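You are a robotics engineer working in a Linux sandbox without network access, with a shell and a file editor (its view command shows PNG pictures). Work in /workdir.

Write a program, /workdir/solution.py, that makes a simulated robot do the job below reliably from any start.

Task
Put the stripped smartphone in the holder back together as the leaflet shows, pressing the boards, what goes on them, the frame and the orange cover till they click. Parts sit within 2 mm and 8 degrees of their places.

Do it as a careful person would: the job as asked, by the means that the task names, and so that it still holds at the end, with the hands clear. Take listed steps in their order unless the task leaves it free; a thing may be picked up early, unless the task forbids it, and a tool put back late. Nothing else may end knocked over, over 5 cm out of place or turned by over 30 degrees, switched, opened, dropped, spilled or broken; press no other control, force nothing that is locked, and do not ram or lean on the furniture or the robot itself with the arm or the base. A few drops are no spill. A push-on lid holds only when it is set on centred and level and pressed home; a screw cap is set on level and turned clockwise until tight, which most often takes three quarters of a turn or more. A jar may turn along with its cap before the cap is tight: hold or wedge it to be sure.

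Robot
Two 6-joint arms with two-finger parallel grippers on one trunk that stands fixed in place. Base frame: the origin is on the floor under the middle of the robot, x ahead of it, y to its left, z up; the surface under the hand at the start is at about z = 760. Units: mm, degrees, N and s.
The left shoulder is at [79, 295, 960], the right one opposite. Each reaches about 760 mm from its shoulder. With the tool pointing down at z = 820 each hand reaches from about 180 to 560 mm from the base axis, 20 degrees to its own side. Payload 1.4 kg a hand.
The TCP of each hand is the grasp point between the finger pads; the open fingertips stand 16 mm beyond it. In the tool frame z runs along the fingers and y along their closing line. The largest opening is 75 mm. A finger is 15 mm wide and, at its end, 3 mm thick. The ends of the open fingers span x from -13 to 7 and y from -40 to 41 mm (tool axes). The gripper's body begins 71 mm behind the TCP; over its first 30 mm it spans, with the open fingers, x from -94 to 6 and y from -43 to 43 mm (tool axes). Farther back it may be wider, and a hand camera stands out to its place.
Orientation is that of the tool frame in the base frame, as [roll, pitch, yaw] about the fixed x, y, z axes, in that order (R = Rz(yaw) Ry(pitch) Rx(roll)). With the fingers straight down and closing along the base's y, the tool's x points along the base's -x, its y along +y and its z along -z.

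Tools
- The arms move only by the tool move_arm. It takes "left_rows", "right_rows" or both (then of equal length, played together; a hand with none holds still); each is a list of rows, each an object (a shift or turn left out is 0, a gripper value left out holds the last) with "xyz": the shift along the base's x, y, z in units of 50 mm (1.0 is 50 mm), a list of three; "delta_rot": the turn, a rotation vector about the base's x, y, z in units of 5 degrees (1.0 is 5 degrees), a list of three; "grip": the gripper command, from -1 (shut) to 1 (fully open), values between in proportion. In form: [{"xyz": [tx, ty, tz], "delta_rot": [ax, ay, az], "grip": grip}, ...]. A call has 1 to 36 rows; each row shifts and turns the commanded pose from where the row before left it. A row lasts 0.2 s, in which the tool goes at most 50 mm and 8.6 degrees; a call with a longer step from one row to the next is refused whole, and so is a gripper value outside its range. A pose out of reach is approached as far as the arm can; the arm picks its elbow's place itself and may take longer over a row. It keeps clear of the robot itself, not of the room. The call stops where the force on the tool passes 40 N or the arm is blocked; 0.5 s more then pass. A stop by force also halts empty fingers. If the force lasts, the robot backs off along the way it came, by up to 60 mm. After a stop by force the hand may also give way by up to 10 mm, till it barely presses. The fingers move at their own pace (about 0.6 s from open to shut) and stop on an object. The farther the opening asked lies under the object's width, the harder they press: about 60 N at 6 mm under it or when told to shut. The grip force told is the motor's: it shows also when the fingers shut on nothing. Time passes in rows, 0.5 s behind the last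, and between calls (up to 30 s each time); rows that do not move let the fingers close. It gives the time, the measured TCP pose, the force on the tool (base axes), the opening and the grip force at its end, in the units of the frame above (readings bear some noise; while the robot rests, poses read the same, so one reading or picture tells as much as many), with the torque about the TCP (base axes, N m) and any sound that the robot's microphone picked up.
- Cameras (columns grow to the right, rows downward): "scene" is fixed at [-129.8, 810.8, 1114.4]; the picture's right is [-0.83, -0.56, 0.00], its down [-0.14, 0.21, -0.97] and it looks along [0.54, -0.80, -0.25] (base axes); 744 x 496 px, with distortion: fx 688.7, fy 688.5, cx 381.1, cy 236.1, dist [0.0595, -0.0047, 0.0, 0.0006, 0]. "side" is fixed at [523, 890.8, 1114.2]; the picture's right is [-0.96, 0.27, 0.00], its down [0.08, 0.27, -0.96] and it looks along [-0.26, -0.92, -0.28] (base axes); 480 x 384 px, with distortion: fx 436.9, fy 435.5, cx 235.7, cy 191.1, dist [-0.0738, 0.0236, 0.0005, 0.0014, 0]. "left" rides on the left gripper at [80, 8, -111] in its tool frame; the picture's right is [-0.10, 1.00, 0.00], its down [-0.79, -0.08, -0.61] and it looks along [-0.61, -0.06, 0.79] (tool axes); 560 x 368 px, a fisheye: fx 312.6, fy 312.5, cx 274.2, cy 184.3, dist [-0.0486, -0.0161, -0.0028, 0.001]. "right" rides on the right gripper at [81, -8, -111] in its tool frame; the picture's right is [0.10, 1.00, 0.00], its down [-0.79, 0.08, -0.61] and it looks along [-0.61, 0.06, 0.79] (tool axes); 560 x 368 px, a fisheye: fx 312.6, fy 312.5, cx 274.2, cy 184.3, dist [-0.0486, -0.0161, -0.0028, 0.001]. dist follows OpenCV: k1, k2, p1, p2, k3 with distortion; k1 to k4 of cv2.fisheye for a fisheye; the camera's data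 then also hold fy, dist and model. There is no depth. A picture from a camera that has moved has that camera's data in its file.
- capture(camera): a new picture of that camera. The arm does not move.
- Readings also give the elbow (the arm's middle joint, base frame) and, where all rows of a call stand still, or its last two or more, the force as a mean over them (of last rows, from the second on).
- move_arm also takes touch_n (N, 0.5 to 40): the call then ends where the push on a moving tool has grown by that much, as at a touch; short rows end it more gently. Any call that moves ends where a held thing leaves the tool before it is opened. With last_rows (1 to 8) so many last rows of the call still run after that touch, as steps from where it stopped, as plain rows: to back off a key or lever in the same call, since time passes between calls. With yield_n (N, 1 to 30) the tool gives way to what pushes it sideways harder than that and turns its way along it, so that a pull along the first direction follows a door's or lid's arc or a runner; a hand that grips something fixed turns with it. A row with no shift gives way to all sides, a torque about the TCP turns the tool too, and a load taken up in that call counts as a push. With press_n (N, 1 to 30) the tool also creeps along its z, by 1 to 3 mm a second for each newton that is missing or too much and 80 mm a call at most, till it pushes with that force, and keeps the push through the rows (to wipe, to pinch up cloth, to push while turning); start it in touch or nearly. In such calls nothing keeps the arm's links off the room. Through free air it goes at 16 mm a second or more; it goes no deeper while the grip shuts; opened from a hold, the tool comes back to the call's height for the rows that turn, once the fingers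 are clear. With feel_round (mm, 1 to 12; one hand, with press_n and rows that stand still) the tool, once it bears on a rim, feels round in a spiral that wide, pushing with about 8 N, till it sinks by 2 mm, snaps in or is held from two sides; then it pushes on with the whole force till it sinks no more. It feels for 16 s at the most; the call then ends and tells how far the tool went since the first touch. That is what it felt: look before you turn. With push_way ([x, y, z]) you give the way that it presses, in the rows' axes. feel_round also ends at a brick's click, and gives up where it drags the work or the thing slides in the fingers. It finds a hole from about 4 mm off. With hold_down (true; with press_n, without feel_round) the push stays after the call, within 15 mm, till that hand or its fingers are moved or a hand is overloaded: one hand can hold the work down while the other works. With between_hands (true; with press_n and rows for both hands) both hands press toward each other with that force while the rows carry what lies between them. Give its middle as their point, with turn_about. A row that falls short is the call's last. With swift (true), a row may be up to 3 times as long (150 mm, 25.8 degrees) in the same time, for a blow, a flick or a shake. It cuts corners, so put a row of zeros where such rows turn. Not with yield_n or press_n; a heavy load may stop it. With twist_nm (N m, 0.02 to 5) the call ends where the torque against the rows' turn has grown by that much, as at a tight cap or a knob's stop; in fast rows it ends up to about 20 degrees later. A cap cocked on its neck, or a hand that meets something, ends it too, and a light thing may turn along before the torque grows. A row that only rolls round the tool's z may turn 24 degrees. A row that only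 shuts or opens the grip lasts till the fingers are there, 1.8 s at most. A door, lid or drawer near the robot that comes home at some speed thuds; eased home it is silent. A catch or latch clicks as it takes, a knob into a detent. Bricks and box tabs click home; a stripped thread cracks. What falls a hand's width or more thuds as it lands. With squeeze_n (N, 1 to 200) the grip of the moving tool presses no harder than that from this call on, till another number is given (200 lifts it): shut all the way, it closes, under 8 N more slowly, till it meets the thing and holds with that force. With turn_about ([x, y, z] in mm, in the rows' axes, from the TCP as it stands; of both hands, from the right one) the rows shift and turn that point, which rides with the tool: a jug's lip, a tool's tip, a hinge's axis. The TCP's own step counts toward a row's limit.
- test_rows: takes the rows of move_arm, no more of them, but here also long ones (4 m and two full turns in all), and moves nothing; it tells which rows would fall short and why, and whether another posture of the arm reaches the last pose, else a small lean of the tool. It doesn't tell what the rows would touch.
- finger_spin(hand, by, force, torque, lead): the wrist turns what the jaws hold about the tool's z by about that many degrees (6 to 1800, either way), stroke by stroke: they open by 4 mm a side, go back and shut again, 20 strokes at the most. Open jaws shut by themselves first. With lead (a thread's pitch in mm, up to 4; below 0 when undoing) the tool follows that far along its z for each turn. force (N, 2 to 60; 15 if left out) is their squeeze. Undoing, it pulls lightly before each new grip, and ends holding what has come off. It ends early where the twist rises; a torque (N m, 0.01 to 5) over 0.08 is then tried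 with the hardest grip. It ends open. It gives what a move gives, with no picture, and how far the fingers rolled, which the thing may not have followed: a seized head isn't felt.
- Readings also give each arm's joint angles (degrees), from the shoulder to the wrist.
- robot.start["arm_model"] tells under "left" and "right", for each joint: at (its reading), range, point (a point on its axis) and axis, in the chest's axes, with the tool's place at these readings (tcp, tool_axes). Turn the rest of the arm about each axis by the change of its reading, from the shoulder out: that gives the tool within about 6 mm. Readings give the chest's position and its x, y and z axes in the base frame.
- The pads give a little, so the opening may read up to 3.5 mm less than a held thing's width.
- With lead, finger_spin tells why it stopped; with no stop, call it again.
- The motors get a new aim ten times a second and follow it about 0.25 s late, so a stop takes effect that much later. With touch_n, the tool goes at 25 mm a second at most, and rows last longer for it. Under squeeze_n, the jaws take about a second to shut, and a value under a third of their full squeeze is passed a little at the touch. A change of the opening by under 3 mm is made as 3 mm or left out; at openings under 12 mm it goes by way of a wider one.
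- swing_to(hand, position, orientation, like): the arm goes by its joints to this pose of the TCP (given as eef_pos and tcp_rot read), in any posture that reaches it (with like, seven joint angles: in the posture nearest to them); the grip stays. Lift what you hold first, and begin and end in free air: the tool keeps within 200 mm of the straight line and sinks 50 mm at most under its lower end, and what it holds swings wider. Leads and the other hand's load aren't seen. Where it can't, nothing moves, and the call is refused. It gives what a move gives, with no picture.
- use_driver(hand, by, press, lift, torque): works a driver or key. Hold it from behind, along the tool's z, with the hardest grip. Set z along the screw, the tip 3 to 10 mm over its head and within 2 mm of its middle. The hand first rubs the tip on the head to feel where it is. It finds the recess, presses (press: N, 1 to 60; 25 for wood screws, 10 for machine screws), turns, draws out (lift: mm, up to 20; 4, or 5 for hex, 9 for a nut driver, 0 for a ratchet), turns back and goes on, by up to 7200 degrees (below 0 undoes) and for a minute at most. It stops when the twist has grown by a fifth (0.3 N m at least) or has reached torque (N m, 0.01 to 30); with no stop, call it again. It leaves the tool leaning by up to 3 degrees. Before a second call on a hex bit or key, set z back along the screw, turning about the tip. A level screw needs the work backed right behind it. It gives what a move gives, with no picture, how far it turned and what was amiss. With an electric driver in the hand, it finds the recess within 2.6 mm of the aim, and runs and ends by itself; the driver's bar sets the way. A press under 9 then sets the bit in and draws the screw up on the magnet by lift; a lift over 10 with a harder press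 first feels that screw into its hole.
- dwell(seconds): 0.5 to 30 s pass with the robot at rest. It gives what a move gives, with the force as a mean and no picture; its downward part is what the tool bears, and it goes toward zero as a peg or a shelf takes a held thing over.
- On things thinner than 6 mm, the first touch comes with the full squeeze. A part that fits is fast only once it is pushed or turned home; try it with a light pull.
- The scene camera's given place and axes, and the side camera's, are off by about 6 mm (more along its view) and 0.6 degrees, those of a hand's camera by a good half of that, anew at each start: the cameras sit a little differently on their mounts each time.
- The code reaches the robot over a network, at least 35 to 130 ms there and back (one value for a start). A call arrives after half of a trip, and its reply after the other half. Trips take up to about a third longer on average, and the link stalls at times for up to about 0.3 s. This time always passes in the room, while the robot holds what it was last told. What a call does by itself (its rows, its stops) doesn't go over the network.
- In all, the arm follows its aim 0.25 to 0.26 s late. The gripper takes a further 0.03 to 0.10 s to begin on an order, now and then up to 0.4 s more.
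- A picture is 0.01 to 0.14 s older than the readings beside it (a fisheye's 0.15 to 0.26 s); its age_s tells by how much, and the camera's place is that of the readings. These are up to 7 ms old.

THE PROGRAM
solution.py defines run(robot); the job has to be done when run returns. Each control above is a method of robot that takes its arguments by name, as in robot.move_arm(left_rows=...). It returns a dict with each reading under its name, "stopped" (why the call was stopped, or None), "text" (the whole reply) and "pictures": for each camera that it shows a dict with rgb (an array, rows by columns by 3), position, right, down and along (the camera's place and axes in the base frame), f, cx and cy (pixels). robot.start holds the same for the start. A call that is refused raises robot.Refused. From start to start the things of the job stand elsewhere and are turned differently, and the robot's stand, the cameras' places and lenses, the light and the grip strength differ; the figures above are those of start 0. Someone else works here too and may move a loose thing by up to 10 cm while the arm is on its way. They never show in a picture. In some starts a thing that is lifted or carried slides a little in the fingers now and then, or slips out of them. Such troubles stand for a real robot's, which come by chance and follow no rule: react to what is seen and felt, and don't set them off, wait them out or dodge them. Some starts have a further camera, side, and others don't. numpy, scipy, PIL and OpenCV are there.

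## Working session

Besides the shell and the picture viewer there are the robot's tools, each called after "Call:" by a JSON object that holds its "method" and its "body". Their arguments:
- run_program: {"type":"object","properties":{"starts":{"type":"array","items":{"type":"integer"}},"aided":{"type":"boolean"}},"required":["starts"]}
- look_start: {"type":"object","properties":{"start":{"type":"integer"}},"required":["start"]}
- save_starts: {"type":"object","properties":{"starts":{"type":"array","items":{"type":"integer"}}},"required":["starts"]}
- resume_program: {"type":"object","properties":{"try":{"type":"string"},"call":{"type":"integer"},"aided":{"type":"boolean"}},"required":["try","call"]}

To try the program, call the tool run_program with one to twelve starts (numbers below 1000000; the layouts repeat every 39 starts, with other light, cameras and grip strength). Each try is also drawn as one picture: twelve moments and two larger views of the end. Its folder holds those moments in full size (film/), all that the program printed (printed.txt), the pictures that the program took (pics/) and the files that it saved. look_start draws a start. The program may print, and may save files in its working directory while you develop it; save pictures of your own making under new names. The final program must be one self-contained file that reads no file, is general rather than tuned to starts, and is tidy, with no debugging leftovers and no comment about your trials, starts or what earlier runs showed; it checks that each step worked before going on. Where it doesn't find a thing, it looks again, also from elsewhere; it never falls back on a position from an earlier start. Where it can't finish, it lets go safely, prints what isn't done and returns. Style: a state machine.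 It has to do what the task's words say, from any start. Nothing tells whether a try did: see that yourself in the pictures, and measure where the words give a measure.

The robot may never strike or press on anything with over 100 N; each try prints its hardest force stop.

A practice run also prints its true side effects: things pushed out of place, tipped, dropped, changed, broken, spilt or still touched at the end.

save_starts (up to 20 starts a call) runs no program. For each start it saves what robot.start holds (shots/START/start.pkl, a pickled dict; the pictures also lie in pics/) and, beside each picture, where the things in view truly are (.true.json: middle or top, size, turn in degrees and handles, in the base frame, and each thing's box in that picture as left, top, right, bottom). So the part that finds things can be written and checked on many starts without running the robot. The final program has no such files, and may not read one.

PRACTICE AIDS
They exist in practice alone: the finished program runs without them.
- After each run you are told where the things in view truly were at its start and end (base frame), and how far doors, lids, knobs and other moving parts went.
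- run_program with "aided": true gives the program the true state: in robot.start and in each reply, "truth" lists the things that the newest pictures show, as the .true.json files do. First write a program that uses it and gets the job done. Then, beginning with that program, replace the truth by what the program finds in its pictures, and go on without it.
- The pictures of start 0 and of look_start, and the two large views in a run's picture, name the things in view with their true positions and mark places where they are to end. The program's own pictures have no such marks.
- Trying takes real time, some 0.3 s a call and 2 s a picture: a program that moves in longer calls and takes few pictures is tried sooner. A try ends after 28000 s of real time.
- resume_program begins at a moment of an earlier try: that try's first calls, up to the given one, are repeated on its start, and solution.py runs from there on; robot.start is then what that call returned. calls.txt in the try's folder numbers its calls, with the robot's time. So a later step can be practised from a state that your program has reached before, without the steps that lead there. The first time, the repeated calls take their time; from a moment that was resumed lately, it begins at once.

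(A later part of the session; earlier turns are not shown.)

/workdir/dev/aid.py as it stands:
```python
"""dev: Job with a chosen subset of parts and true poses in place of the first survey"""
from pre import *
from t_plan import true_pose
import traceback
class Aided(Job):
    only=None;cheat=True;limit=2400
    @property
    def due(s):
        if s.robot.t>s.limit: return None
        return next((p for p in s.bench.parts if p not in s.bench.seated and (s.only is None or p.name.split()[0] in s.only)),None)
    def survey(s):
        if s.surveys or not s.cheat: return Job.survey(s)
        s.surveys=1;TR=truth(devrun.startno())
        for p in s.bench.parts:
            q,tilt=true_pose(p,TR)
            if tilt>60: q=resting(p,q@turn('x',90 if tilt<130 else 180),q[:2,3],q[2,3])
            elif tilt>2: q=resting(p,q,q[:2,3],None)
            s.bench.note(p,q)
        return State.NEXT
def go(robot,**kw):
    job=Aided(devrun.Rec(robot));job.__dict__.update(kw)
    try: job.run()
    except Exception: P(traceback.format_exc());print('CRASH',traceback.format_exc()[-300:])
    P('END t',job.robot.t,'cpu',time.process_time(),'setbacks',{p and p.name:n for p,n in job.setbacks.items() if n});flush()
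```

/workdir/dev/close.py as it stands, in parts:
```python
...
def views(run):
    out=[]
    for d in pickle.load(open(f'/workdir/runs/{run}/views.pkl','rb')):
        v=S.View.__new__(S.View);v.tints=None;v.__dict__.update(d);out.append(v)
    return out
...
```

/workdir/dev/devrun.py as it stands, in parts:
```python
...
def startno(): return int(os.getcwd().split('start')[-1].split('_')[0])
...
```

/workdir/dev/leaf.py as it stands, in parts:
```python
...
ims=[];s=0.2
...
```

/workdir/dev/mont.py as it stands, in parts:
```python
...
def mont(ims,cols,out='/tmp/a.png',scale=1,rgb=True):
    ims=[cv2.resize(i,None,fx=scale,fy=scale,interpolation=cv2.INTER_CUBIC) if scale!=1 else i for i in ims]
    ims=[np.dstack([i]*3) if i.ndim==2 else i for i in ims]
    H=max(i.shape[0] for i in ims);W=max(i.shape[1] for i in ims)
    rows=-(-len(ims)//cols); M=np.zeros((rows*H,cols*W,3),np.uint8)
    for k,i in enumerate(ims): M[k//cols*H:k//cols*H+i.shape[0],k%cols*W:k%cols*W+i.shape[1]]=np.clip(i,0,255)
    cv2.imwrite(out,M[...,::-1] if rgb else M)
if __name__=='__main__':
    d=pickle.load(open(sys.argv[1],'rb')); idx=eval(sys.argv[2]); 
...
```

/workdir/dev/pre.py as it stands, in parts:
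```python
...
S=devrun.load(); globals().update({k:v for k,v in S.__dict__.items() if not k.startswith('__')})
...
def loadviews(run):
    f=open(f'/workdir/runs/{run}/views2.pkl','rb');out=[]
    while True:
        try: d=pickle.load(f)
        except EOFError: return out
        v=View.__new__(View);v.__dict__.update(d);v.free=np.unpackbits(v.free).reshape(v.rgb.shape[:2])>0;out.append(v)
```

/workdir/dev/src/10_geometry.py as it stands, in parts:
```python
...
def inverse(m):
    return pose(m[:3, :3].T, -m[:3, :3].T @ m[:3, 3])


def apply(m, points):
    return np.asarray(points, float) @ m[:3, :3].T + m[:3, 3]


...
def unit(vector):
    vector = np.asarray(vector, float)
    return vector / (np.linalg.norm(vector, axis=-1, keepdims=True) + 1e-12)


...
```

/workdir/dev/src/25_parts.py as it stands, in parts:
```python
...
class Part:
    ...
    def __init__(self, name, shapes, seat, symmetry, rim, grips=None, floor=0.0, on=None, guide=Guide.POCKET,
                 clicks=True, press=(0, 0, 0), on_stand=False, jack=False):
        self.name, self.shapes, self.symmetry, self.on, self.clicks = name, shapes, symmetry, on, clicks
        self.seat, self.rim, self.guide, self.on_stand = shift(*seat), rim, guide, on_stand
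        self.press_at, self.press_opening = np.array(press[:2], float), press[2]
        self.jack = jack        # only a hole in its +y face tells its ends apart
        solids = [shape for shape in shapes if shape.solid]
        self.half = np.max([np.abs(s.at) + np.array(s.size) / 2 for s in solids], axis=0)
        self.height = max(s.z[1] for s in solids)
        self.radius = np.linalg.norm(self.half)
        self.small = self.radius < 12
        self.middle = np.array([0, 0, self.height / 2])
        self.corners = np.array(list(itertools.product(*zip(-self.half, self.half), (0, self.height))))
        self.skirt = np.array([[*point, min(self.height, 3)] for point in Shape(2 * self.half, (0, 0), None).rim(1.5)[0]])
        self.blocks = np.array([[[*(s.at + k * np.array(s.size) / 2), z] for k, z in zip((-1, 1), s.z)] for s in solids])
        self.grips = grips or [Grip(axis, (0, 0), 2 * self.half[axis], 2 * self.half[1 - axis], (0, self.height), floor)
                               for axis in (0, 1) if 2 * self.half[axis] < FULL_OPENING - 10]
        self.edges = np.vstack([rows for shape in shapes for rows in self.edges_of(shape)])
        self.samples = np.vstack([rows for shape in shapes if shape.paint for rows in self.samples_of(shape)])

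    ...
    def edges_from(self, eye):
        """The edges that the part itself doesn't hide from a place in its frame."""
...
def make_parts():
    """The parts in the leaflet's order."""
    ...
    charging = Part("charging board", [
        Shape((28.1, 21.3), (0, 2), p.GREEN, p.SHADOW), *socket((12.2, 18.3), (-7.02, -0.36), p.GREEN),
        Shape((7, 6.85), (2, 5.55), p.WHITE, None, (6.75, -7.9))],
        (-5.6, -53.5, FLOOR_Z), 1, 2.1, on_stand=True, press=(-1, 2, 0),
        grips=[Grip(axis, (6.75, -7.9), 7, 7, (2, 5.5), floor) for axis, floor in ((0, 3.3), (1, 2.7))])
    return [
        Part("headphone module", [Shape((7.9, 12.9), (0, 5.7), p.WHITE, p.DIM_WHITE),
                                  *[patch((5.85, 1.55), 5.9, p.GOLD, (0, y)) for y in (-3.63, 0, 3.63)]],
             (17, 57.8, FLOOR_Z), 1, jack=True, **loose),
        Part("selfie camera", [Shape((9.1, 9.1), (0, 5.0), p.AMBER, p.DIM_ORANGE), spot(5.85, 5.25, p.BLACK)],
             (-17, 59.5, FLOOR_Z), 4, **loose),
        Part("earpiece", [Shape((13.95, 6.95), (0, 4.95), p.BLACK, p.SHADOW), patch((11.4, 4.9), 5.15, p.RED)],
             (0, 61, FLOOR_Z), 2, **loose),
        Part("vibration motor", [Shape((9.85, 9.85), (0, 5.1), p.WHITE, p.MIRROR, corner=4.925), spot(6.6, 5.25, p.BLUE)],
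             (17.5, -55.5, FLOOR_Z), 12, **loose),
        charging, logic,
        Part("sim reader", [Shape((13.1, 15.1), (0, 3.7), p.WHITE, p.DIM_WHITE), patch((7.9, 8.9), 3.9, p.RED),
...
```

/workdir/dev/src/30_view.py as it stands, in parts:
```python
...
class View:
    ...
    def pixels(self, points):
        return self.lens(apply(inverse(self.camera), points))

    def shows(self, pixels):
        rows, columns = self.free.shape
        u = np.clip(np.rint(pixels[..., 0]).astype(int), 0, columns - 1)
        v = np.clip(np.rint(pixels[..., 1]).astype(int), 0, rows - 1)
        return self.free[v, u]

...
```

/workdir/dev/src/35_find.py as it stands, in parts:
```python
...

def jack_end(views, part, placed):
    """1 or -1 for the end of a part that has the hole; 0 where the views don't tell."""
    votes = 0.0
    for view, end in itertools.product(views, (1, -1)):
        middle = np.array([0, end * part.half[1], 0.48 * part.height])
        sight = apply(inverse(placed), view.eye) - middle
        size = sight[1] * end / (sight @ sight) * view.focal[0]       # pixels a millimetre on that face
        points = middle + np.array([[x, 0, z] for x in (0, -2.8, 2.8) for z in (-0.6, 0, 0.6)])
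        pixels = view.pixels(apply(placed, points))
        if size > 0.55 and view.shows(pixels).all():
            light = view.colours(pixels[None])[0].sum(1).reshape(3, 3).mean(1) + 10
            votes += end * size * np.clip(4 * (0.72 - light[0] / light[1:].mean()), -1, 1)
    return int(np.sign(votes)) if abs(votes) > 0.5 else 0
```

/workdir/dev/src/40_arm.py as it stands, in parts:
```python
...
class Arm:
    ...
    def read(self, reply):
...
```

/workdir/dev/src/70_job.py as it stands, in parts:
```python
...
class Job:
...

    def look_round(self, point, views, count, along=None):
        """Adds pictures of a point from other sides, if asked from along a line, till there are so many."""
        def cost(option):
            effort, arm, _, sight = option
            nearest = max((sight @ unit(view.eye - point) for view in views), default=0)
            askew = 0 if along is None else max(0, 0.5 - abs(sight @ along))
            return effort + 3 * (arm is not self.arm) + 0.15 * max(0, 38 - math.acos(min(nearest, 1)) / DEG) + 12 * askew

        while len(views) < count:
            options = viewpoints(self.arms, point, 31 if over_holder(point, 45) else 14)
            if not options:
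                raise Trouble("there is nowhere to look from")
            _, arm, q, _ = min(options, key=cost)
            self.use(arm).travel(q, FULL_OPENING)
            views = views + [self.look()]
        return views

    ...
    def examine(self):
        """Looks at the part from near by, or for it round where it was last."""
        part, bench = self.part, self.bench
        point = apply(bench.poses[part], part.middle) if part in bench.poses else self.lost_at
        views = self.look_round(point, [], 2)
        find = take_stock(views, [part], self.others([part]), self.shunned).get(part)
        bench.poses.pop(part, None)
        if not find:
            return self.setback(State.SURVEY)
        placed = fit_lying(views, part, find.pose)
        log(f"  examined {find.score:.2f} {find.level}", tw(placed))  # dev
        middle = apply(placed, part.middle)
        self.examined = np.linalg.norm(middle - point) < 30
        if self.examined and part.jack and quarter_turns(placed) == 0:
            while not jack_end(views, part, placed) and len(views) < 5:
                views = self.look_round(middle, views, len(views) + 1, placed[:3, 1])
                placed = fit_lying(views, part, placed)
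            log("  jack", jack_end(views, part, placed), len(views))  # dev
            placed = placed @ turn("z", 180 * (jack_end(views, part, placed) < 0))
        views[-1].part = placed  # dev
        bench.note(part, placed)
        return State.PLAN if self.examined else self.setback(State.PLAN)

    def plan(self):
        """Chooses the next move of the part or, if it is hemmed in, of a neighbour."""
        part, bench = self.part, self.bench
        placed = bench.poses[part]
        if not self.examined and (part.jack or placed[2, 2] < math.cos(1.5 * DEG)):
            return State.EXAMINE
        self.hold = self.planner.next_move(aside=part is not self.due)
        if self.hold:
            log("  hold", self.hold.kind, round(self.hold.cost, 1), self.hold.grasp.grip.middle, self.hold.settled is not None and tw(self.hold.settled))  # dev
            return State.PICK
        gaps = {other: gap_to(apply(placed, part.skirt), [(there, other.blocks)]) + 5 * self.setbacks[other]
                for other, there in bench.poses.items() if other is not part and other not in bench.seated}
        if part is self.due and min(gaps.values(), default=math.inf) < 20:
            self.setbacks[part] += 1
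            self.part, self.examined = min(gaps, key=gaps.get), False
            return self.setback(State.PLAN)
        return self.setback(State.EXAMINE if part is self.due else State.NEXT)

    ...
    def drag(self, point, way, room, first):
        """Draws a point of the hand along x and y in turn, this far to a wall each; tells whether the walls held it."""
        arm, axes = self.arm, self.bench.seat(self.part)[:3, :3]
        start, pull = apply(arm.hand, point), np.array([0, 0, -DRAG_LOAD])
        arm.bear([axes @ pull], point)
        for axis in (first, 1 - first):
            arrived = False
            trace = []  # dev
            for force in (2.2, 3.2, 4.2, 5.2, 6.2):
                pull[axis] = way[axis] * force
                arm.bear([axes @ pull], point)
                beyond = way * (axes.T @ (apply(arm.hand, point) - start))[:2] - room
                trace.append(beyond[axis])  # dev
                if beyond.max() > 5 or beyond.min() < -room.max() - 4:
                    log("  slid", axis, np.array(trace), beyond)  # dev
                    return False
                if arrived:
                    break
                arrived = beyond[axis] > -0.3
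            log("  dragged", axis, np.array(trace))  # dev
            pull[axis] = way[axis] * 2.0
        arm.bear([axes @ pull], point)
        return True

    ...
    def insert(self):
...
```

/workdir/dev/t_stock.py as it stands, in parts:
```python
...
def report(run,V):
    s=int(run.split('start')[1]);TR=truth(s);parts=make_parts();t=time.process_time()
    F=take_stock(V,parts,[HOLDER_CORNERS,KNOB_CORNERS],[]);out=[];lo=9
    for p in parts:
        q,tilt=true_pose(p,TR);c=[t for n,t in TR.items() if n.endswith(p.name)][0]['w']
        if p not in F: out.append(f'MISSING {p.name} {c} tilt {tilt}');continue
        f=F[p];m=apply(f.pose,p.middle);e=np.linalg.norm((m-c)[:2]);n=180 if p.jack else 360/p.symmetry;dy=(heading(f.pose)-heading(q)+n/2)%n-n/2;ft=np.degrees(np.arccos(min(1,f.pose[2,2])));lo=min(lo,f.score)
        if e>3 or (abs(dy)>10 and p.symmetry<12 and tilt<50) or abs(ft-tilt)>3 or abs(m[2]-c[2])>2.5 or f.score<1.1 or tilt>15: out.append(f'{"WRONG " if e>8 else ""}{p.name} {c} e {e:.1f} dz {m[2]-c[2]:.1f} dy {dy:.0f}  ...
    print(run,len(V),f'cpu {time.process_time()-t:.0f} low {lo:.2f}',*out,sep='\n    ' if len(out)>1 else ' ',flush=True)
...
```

```bash
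cd /workdir/dev; cat > over.py <<'EOF'
"""over.py RUN partprefix [indices] [-p]: overlays of fitted part edges on the kept views"""
from pre import *
from mont import mont
def draw(v,part,p,k=5,half=None,plain=False,label=None):
    c=v.pixels(apply(p,part.middle));half=half or int(max(30,part.radius*2.6))
    M=np.array([[k,0,k*(half-c[0])],[0,k,k*(half-c[1])]],float)
    im=cv2.warpAffine(v.rgb,M,(int(2*half*k),)*2,flags=cv2.INTER_CUBIC);im=np.clip(im*1.3,0,255).astype(np.uint8)
    if not plain:
        E=part.edges_from(apply(inverse(p),v.camera[:3,3]));px=v.pixels(apply(p,E[:,:3]));ok=v.shows(px)
        sight=unit(apply(inverse(p),v.camera[:3,3])-E[:,:3]);ok&=((sight*E[:,12:15]).sum(1)>.03)|((sight*E[:,15:18]).sum(1)>.03)
        for u in px[ok]@M[:,:2].T+M[:,2]: cv2.circle(im,tuple(int(round(x)) for x in u),1,(0,255,0),-1)
    for ax,col in((np.array([0,part.half[1]+4,part.height]),(255,0,255)),):
        u=v.pixels(apply(p,ax))@M[:,:2].T+M[:,2];cv2.circle(im,tuple(int(x) for x in u),3,col,-1)
    im=im[::-1,::-1].copy();cv2.putText(im,str(label or v.n),(3,14),0,.5,(255,255,0),1)
    return im
if __name__=='__main__':
    plain='-p' in sys.argv;A=[a for a in sys.argv if a!='-p'];ims=[]
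    for run in A[1].split(','):
        part=[p for p in make_parts() if p.name.startswith(A[2])][0]
        V=[v for v in loadviews(run) if v.tag[1]==part.name and hasattr(v,'part')]
        idx=eval(A[3]) if len(A)>3 else range(len(V))
        ims+=[draw(V[i],part,V[i].part,5 if part.radius<20 else 2.5 if part.radius<50 else 1.5,plain=plain) for i in idx if i<len(V)]
    mont(ims,max(1,1800//ims[0].shape[1]))
EOF
python3 over.py 022_start43,022_start49 head -p; cat mont.py; cat leaf.py | head -30
```

```text
import sys,pickle,cv2,numpy as np
def mont(ims,cols,out='/tmp/a.png',scale=1,rgb=True):
    ims=[cv2.resize(i,None,fx=scale,fy=scale,interpolation=cv2.INTER_CUBIC) if scale!=1 else i for i in ims]
    ims=[np.dstack([i]*3) if i.ndim==2 else i for i in ims]
    H=max(i.shape[0] for i in ims);W=max(i.shape[1] for i in ims)
    rows=-(-len(ims)//cols); M=np.zeros((rows*H,cols*W,3),np.uint8)
    for k,i in enumerate(ims): M[k//cols*H:k//cols*H+i.shape[0],k%cols*W:k%cols*W+i.shape[1]]=np.clip(i,0,255)
    cv2.imwrite(out,M[...,::-1] if rgb else M)
if __name__=='__main__':
    d=pickle.load(open(sys.argv[1],'rb')); idx=eval(sys.argv[2]); 
    mont([d['pics'][i]['rgb'][::-1,::-1] for i in idx],int(sys.argv[3]),scale=float(sys.argv[4]))
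from cam import *
from mont import mont
import pickle
d=pickle.load(open('../runs/007_start28/x.pkl','rb'))
o=np.array([425,225,0.]);up=np.array([0.5,0,0.866]);B=o+[68,120,765]
ims=[];s=0.2
for i in range(0,len(d['pics']),2):
    p=d['pics'][i];row,c=p['tag']
    im=ortho(p,campose(p),B+up*(row+50)+[0,-84*c+8,0],[0,-s,0],-up*s,500,500).astype(np.float32)
    im=im*(215/np.percentile(im,90))
    im=im+1.2*(im-cv2.GaussianBlur(im,(0,0),3))
    ims.append(im)
mont([ims[i] for i in (1,2,3,4,9,8)],3,'/tmp/a.png');mont([ims[i] for i in (7,6,5,10,11,0)],3,'/tmp/b.png')
```

View /tmp/a.png

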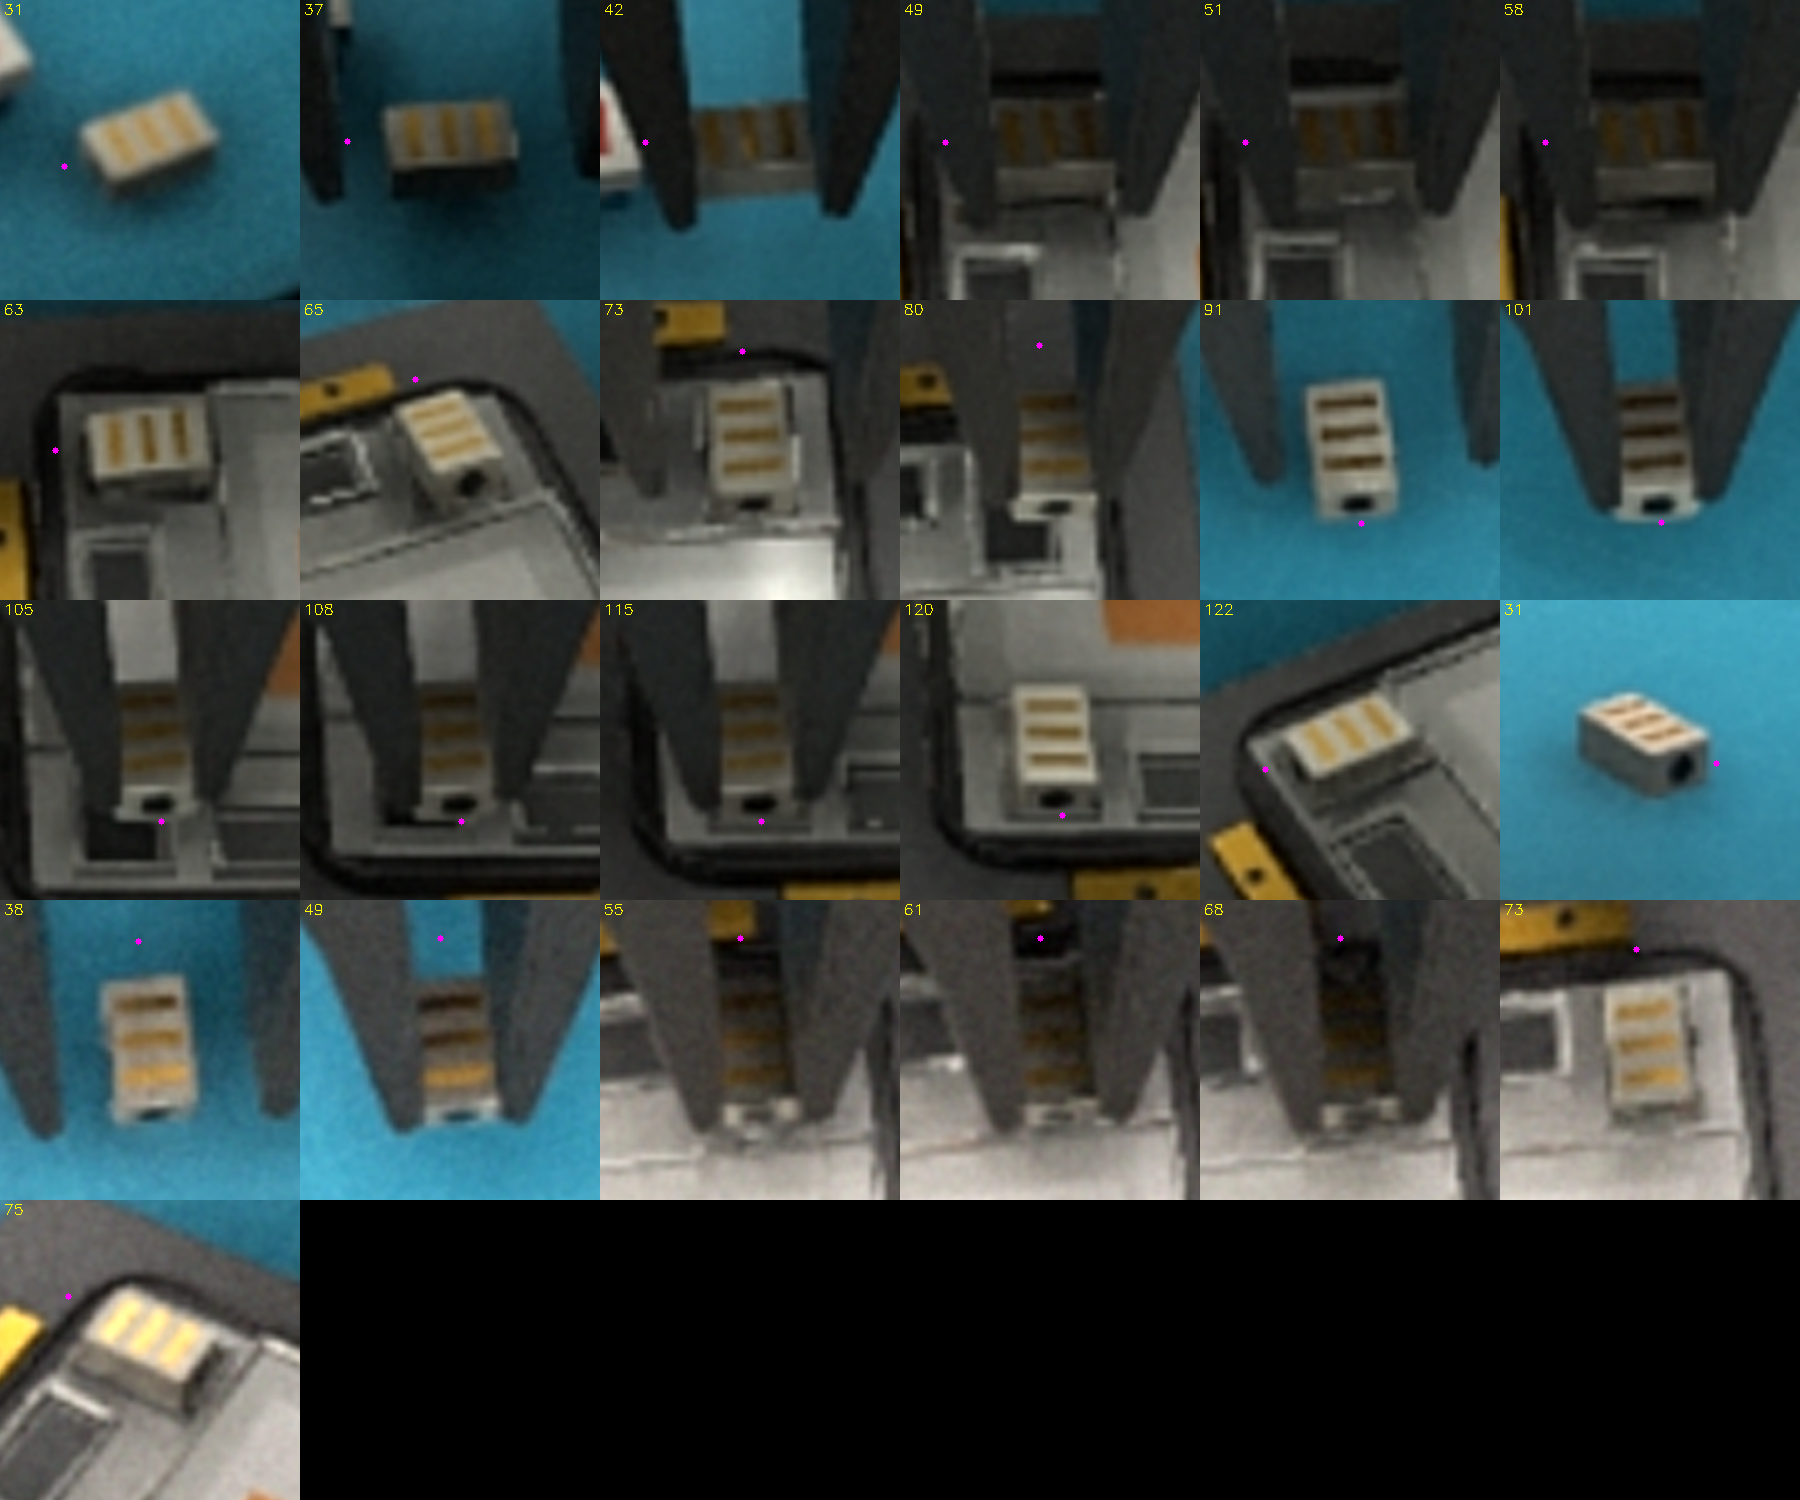

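```bash
cd /workdir/dev; python3 - <<'EOF'
import re
def sub(f,a,b,n=1):
    s=open('src/'+f).read();assert s.count(a)>=1,(f,a);open('src/'+f,'w').write(s.replace(a,b))
sub('25_parts.py',', on_stand=False, jack=False):',', on_stand=False):')
sub('25_parts.py','        self.jack = jack        # only a hole in its +y face tells its ends apart\n','')
sub('25_parts.py','(17, 57.8, FLOOR_Z), 1, jack=True, **loose)','(17, 57.8, FLOOR_Z), 2, **loose)')
s=open('src/35_find.py').read();s=s[:s.index('\n\ndef jack_end')];open('src/35_find.py','w').write(s)
s=open('src/70_job.py').read()
a=s.index('        if self.examined and part.jack');b=s.index('        views[-1].part = placed  # dev\n        bench.note')
s=s[:a]+s[b:]
s=s.replace('(part.jack or placed[2, 2] < math.cos(1.5 * DEG))','placed[2, 2] < math.cos(1.5 * DEG)')
s=s.replace('''    def look_round(self, point, views, count, along=None):
        """Adds pictures of a point from other sides, if asked from along a line, till there are so many."""''','''    def look_round(self, point, views, count):
        """Adds pictures of a point from other sides till there are so many."""''')
s=s.replace('''            askew = 0 if along is None else max(0, 0.5 - abs(sight @ along))
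''','').replace(' / DEG) + 12 * askew',' / DEG)')
s=s.replace('''            arrived = False
''','').replace('''                if beyond.max() > 5 or''','''                if beyond.max() > 5.5 or''').replace('''                if arrived:
                    break
                arrived = beyond[axis] > -0.3
''','''                if beyond[axis] > (2.8 if force < 5 else 0.5):
                    break
''')
open('src/70_job.py','w').write(s)
EOF
sed -i 's/180 if p.jack else 360/360/' t_stock.py
cat > ../solution.py <<'EOF'
import sys; sys.path.insert(0,'/workdir/dev')
import aid
def run(robot):
    aid.S.DEV_CHECK=True
    s=aid.devrun.startno()%39
    if s in(1,5,9,10,23,28): aid.go(robot,only='charging logic battery link connector mid rear'.split(),limit=900)
    else: aid.go(robot,only='headphone selfie earpiece vibration charging logic sim shield wide main loudspeaker'.split(),limit=900)
EOF
python3 -c "import aid"
```

```text
(no output)
```

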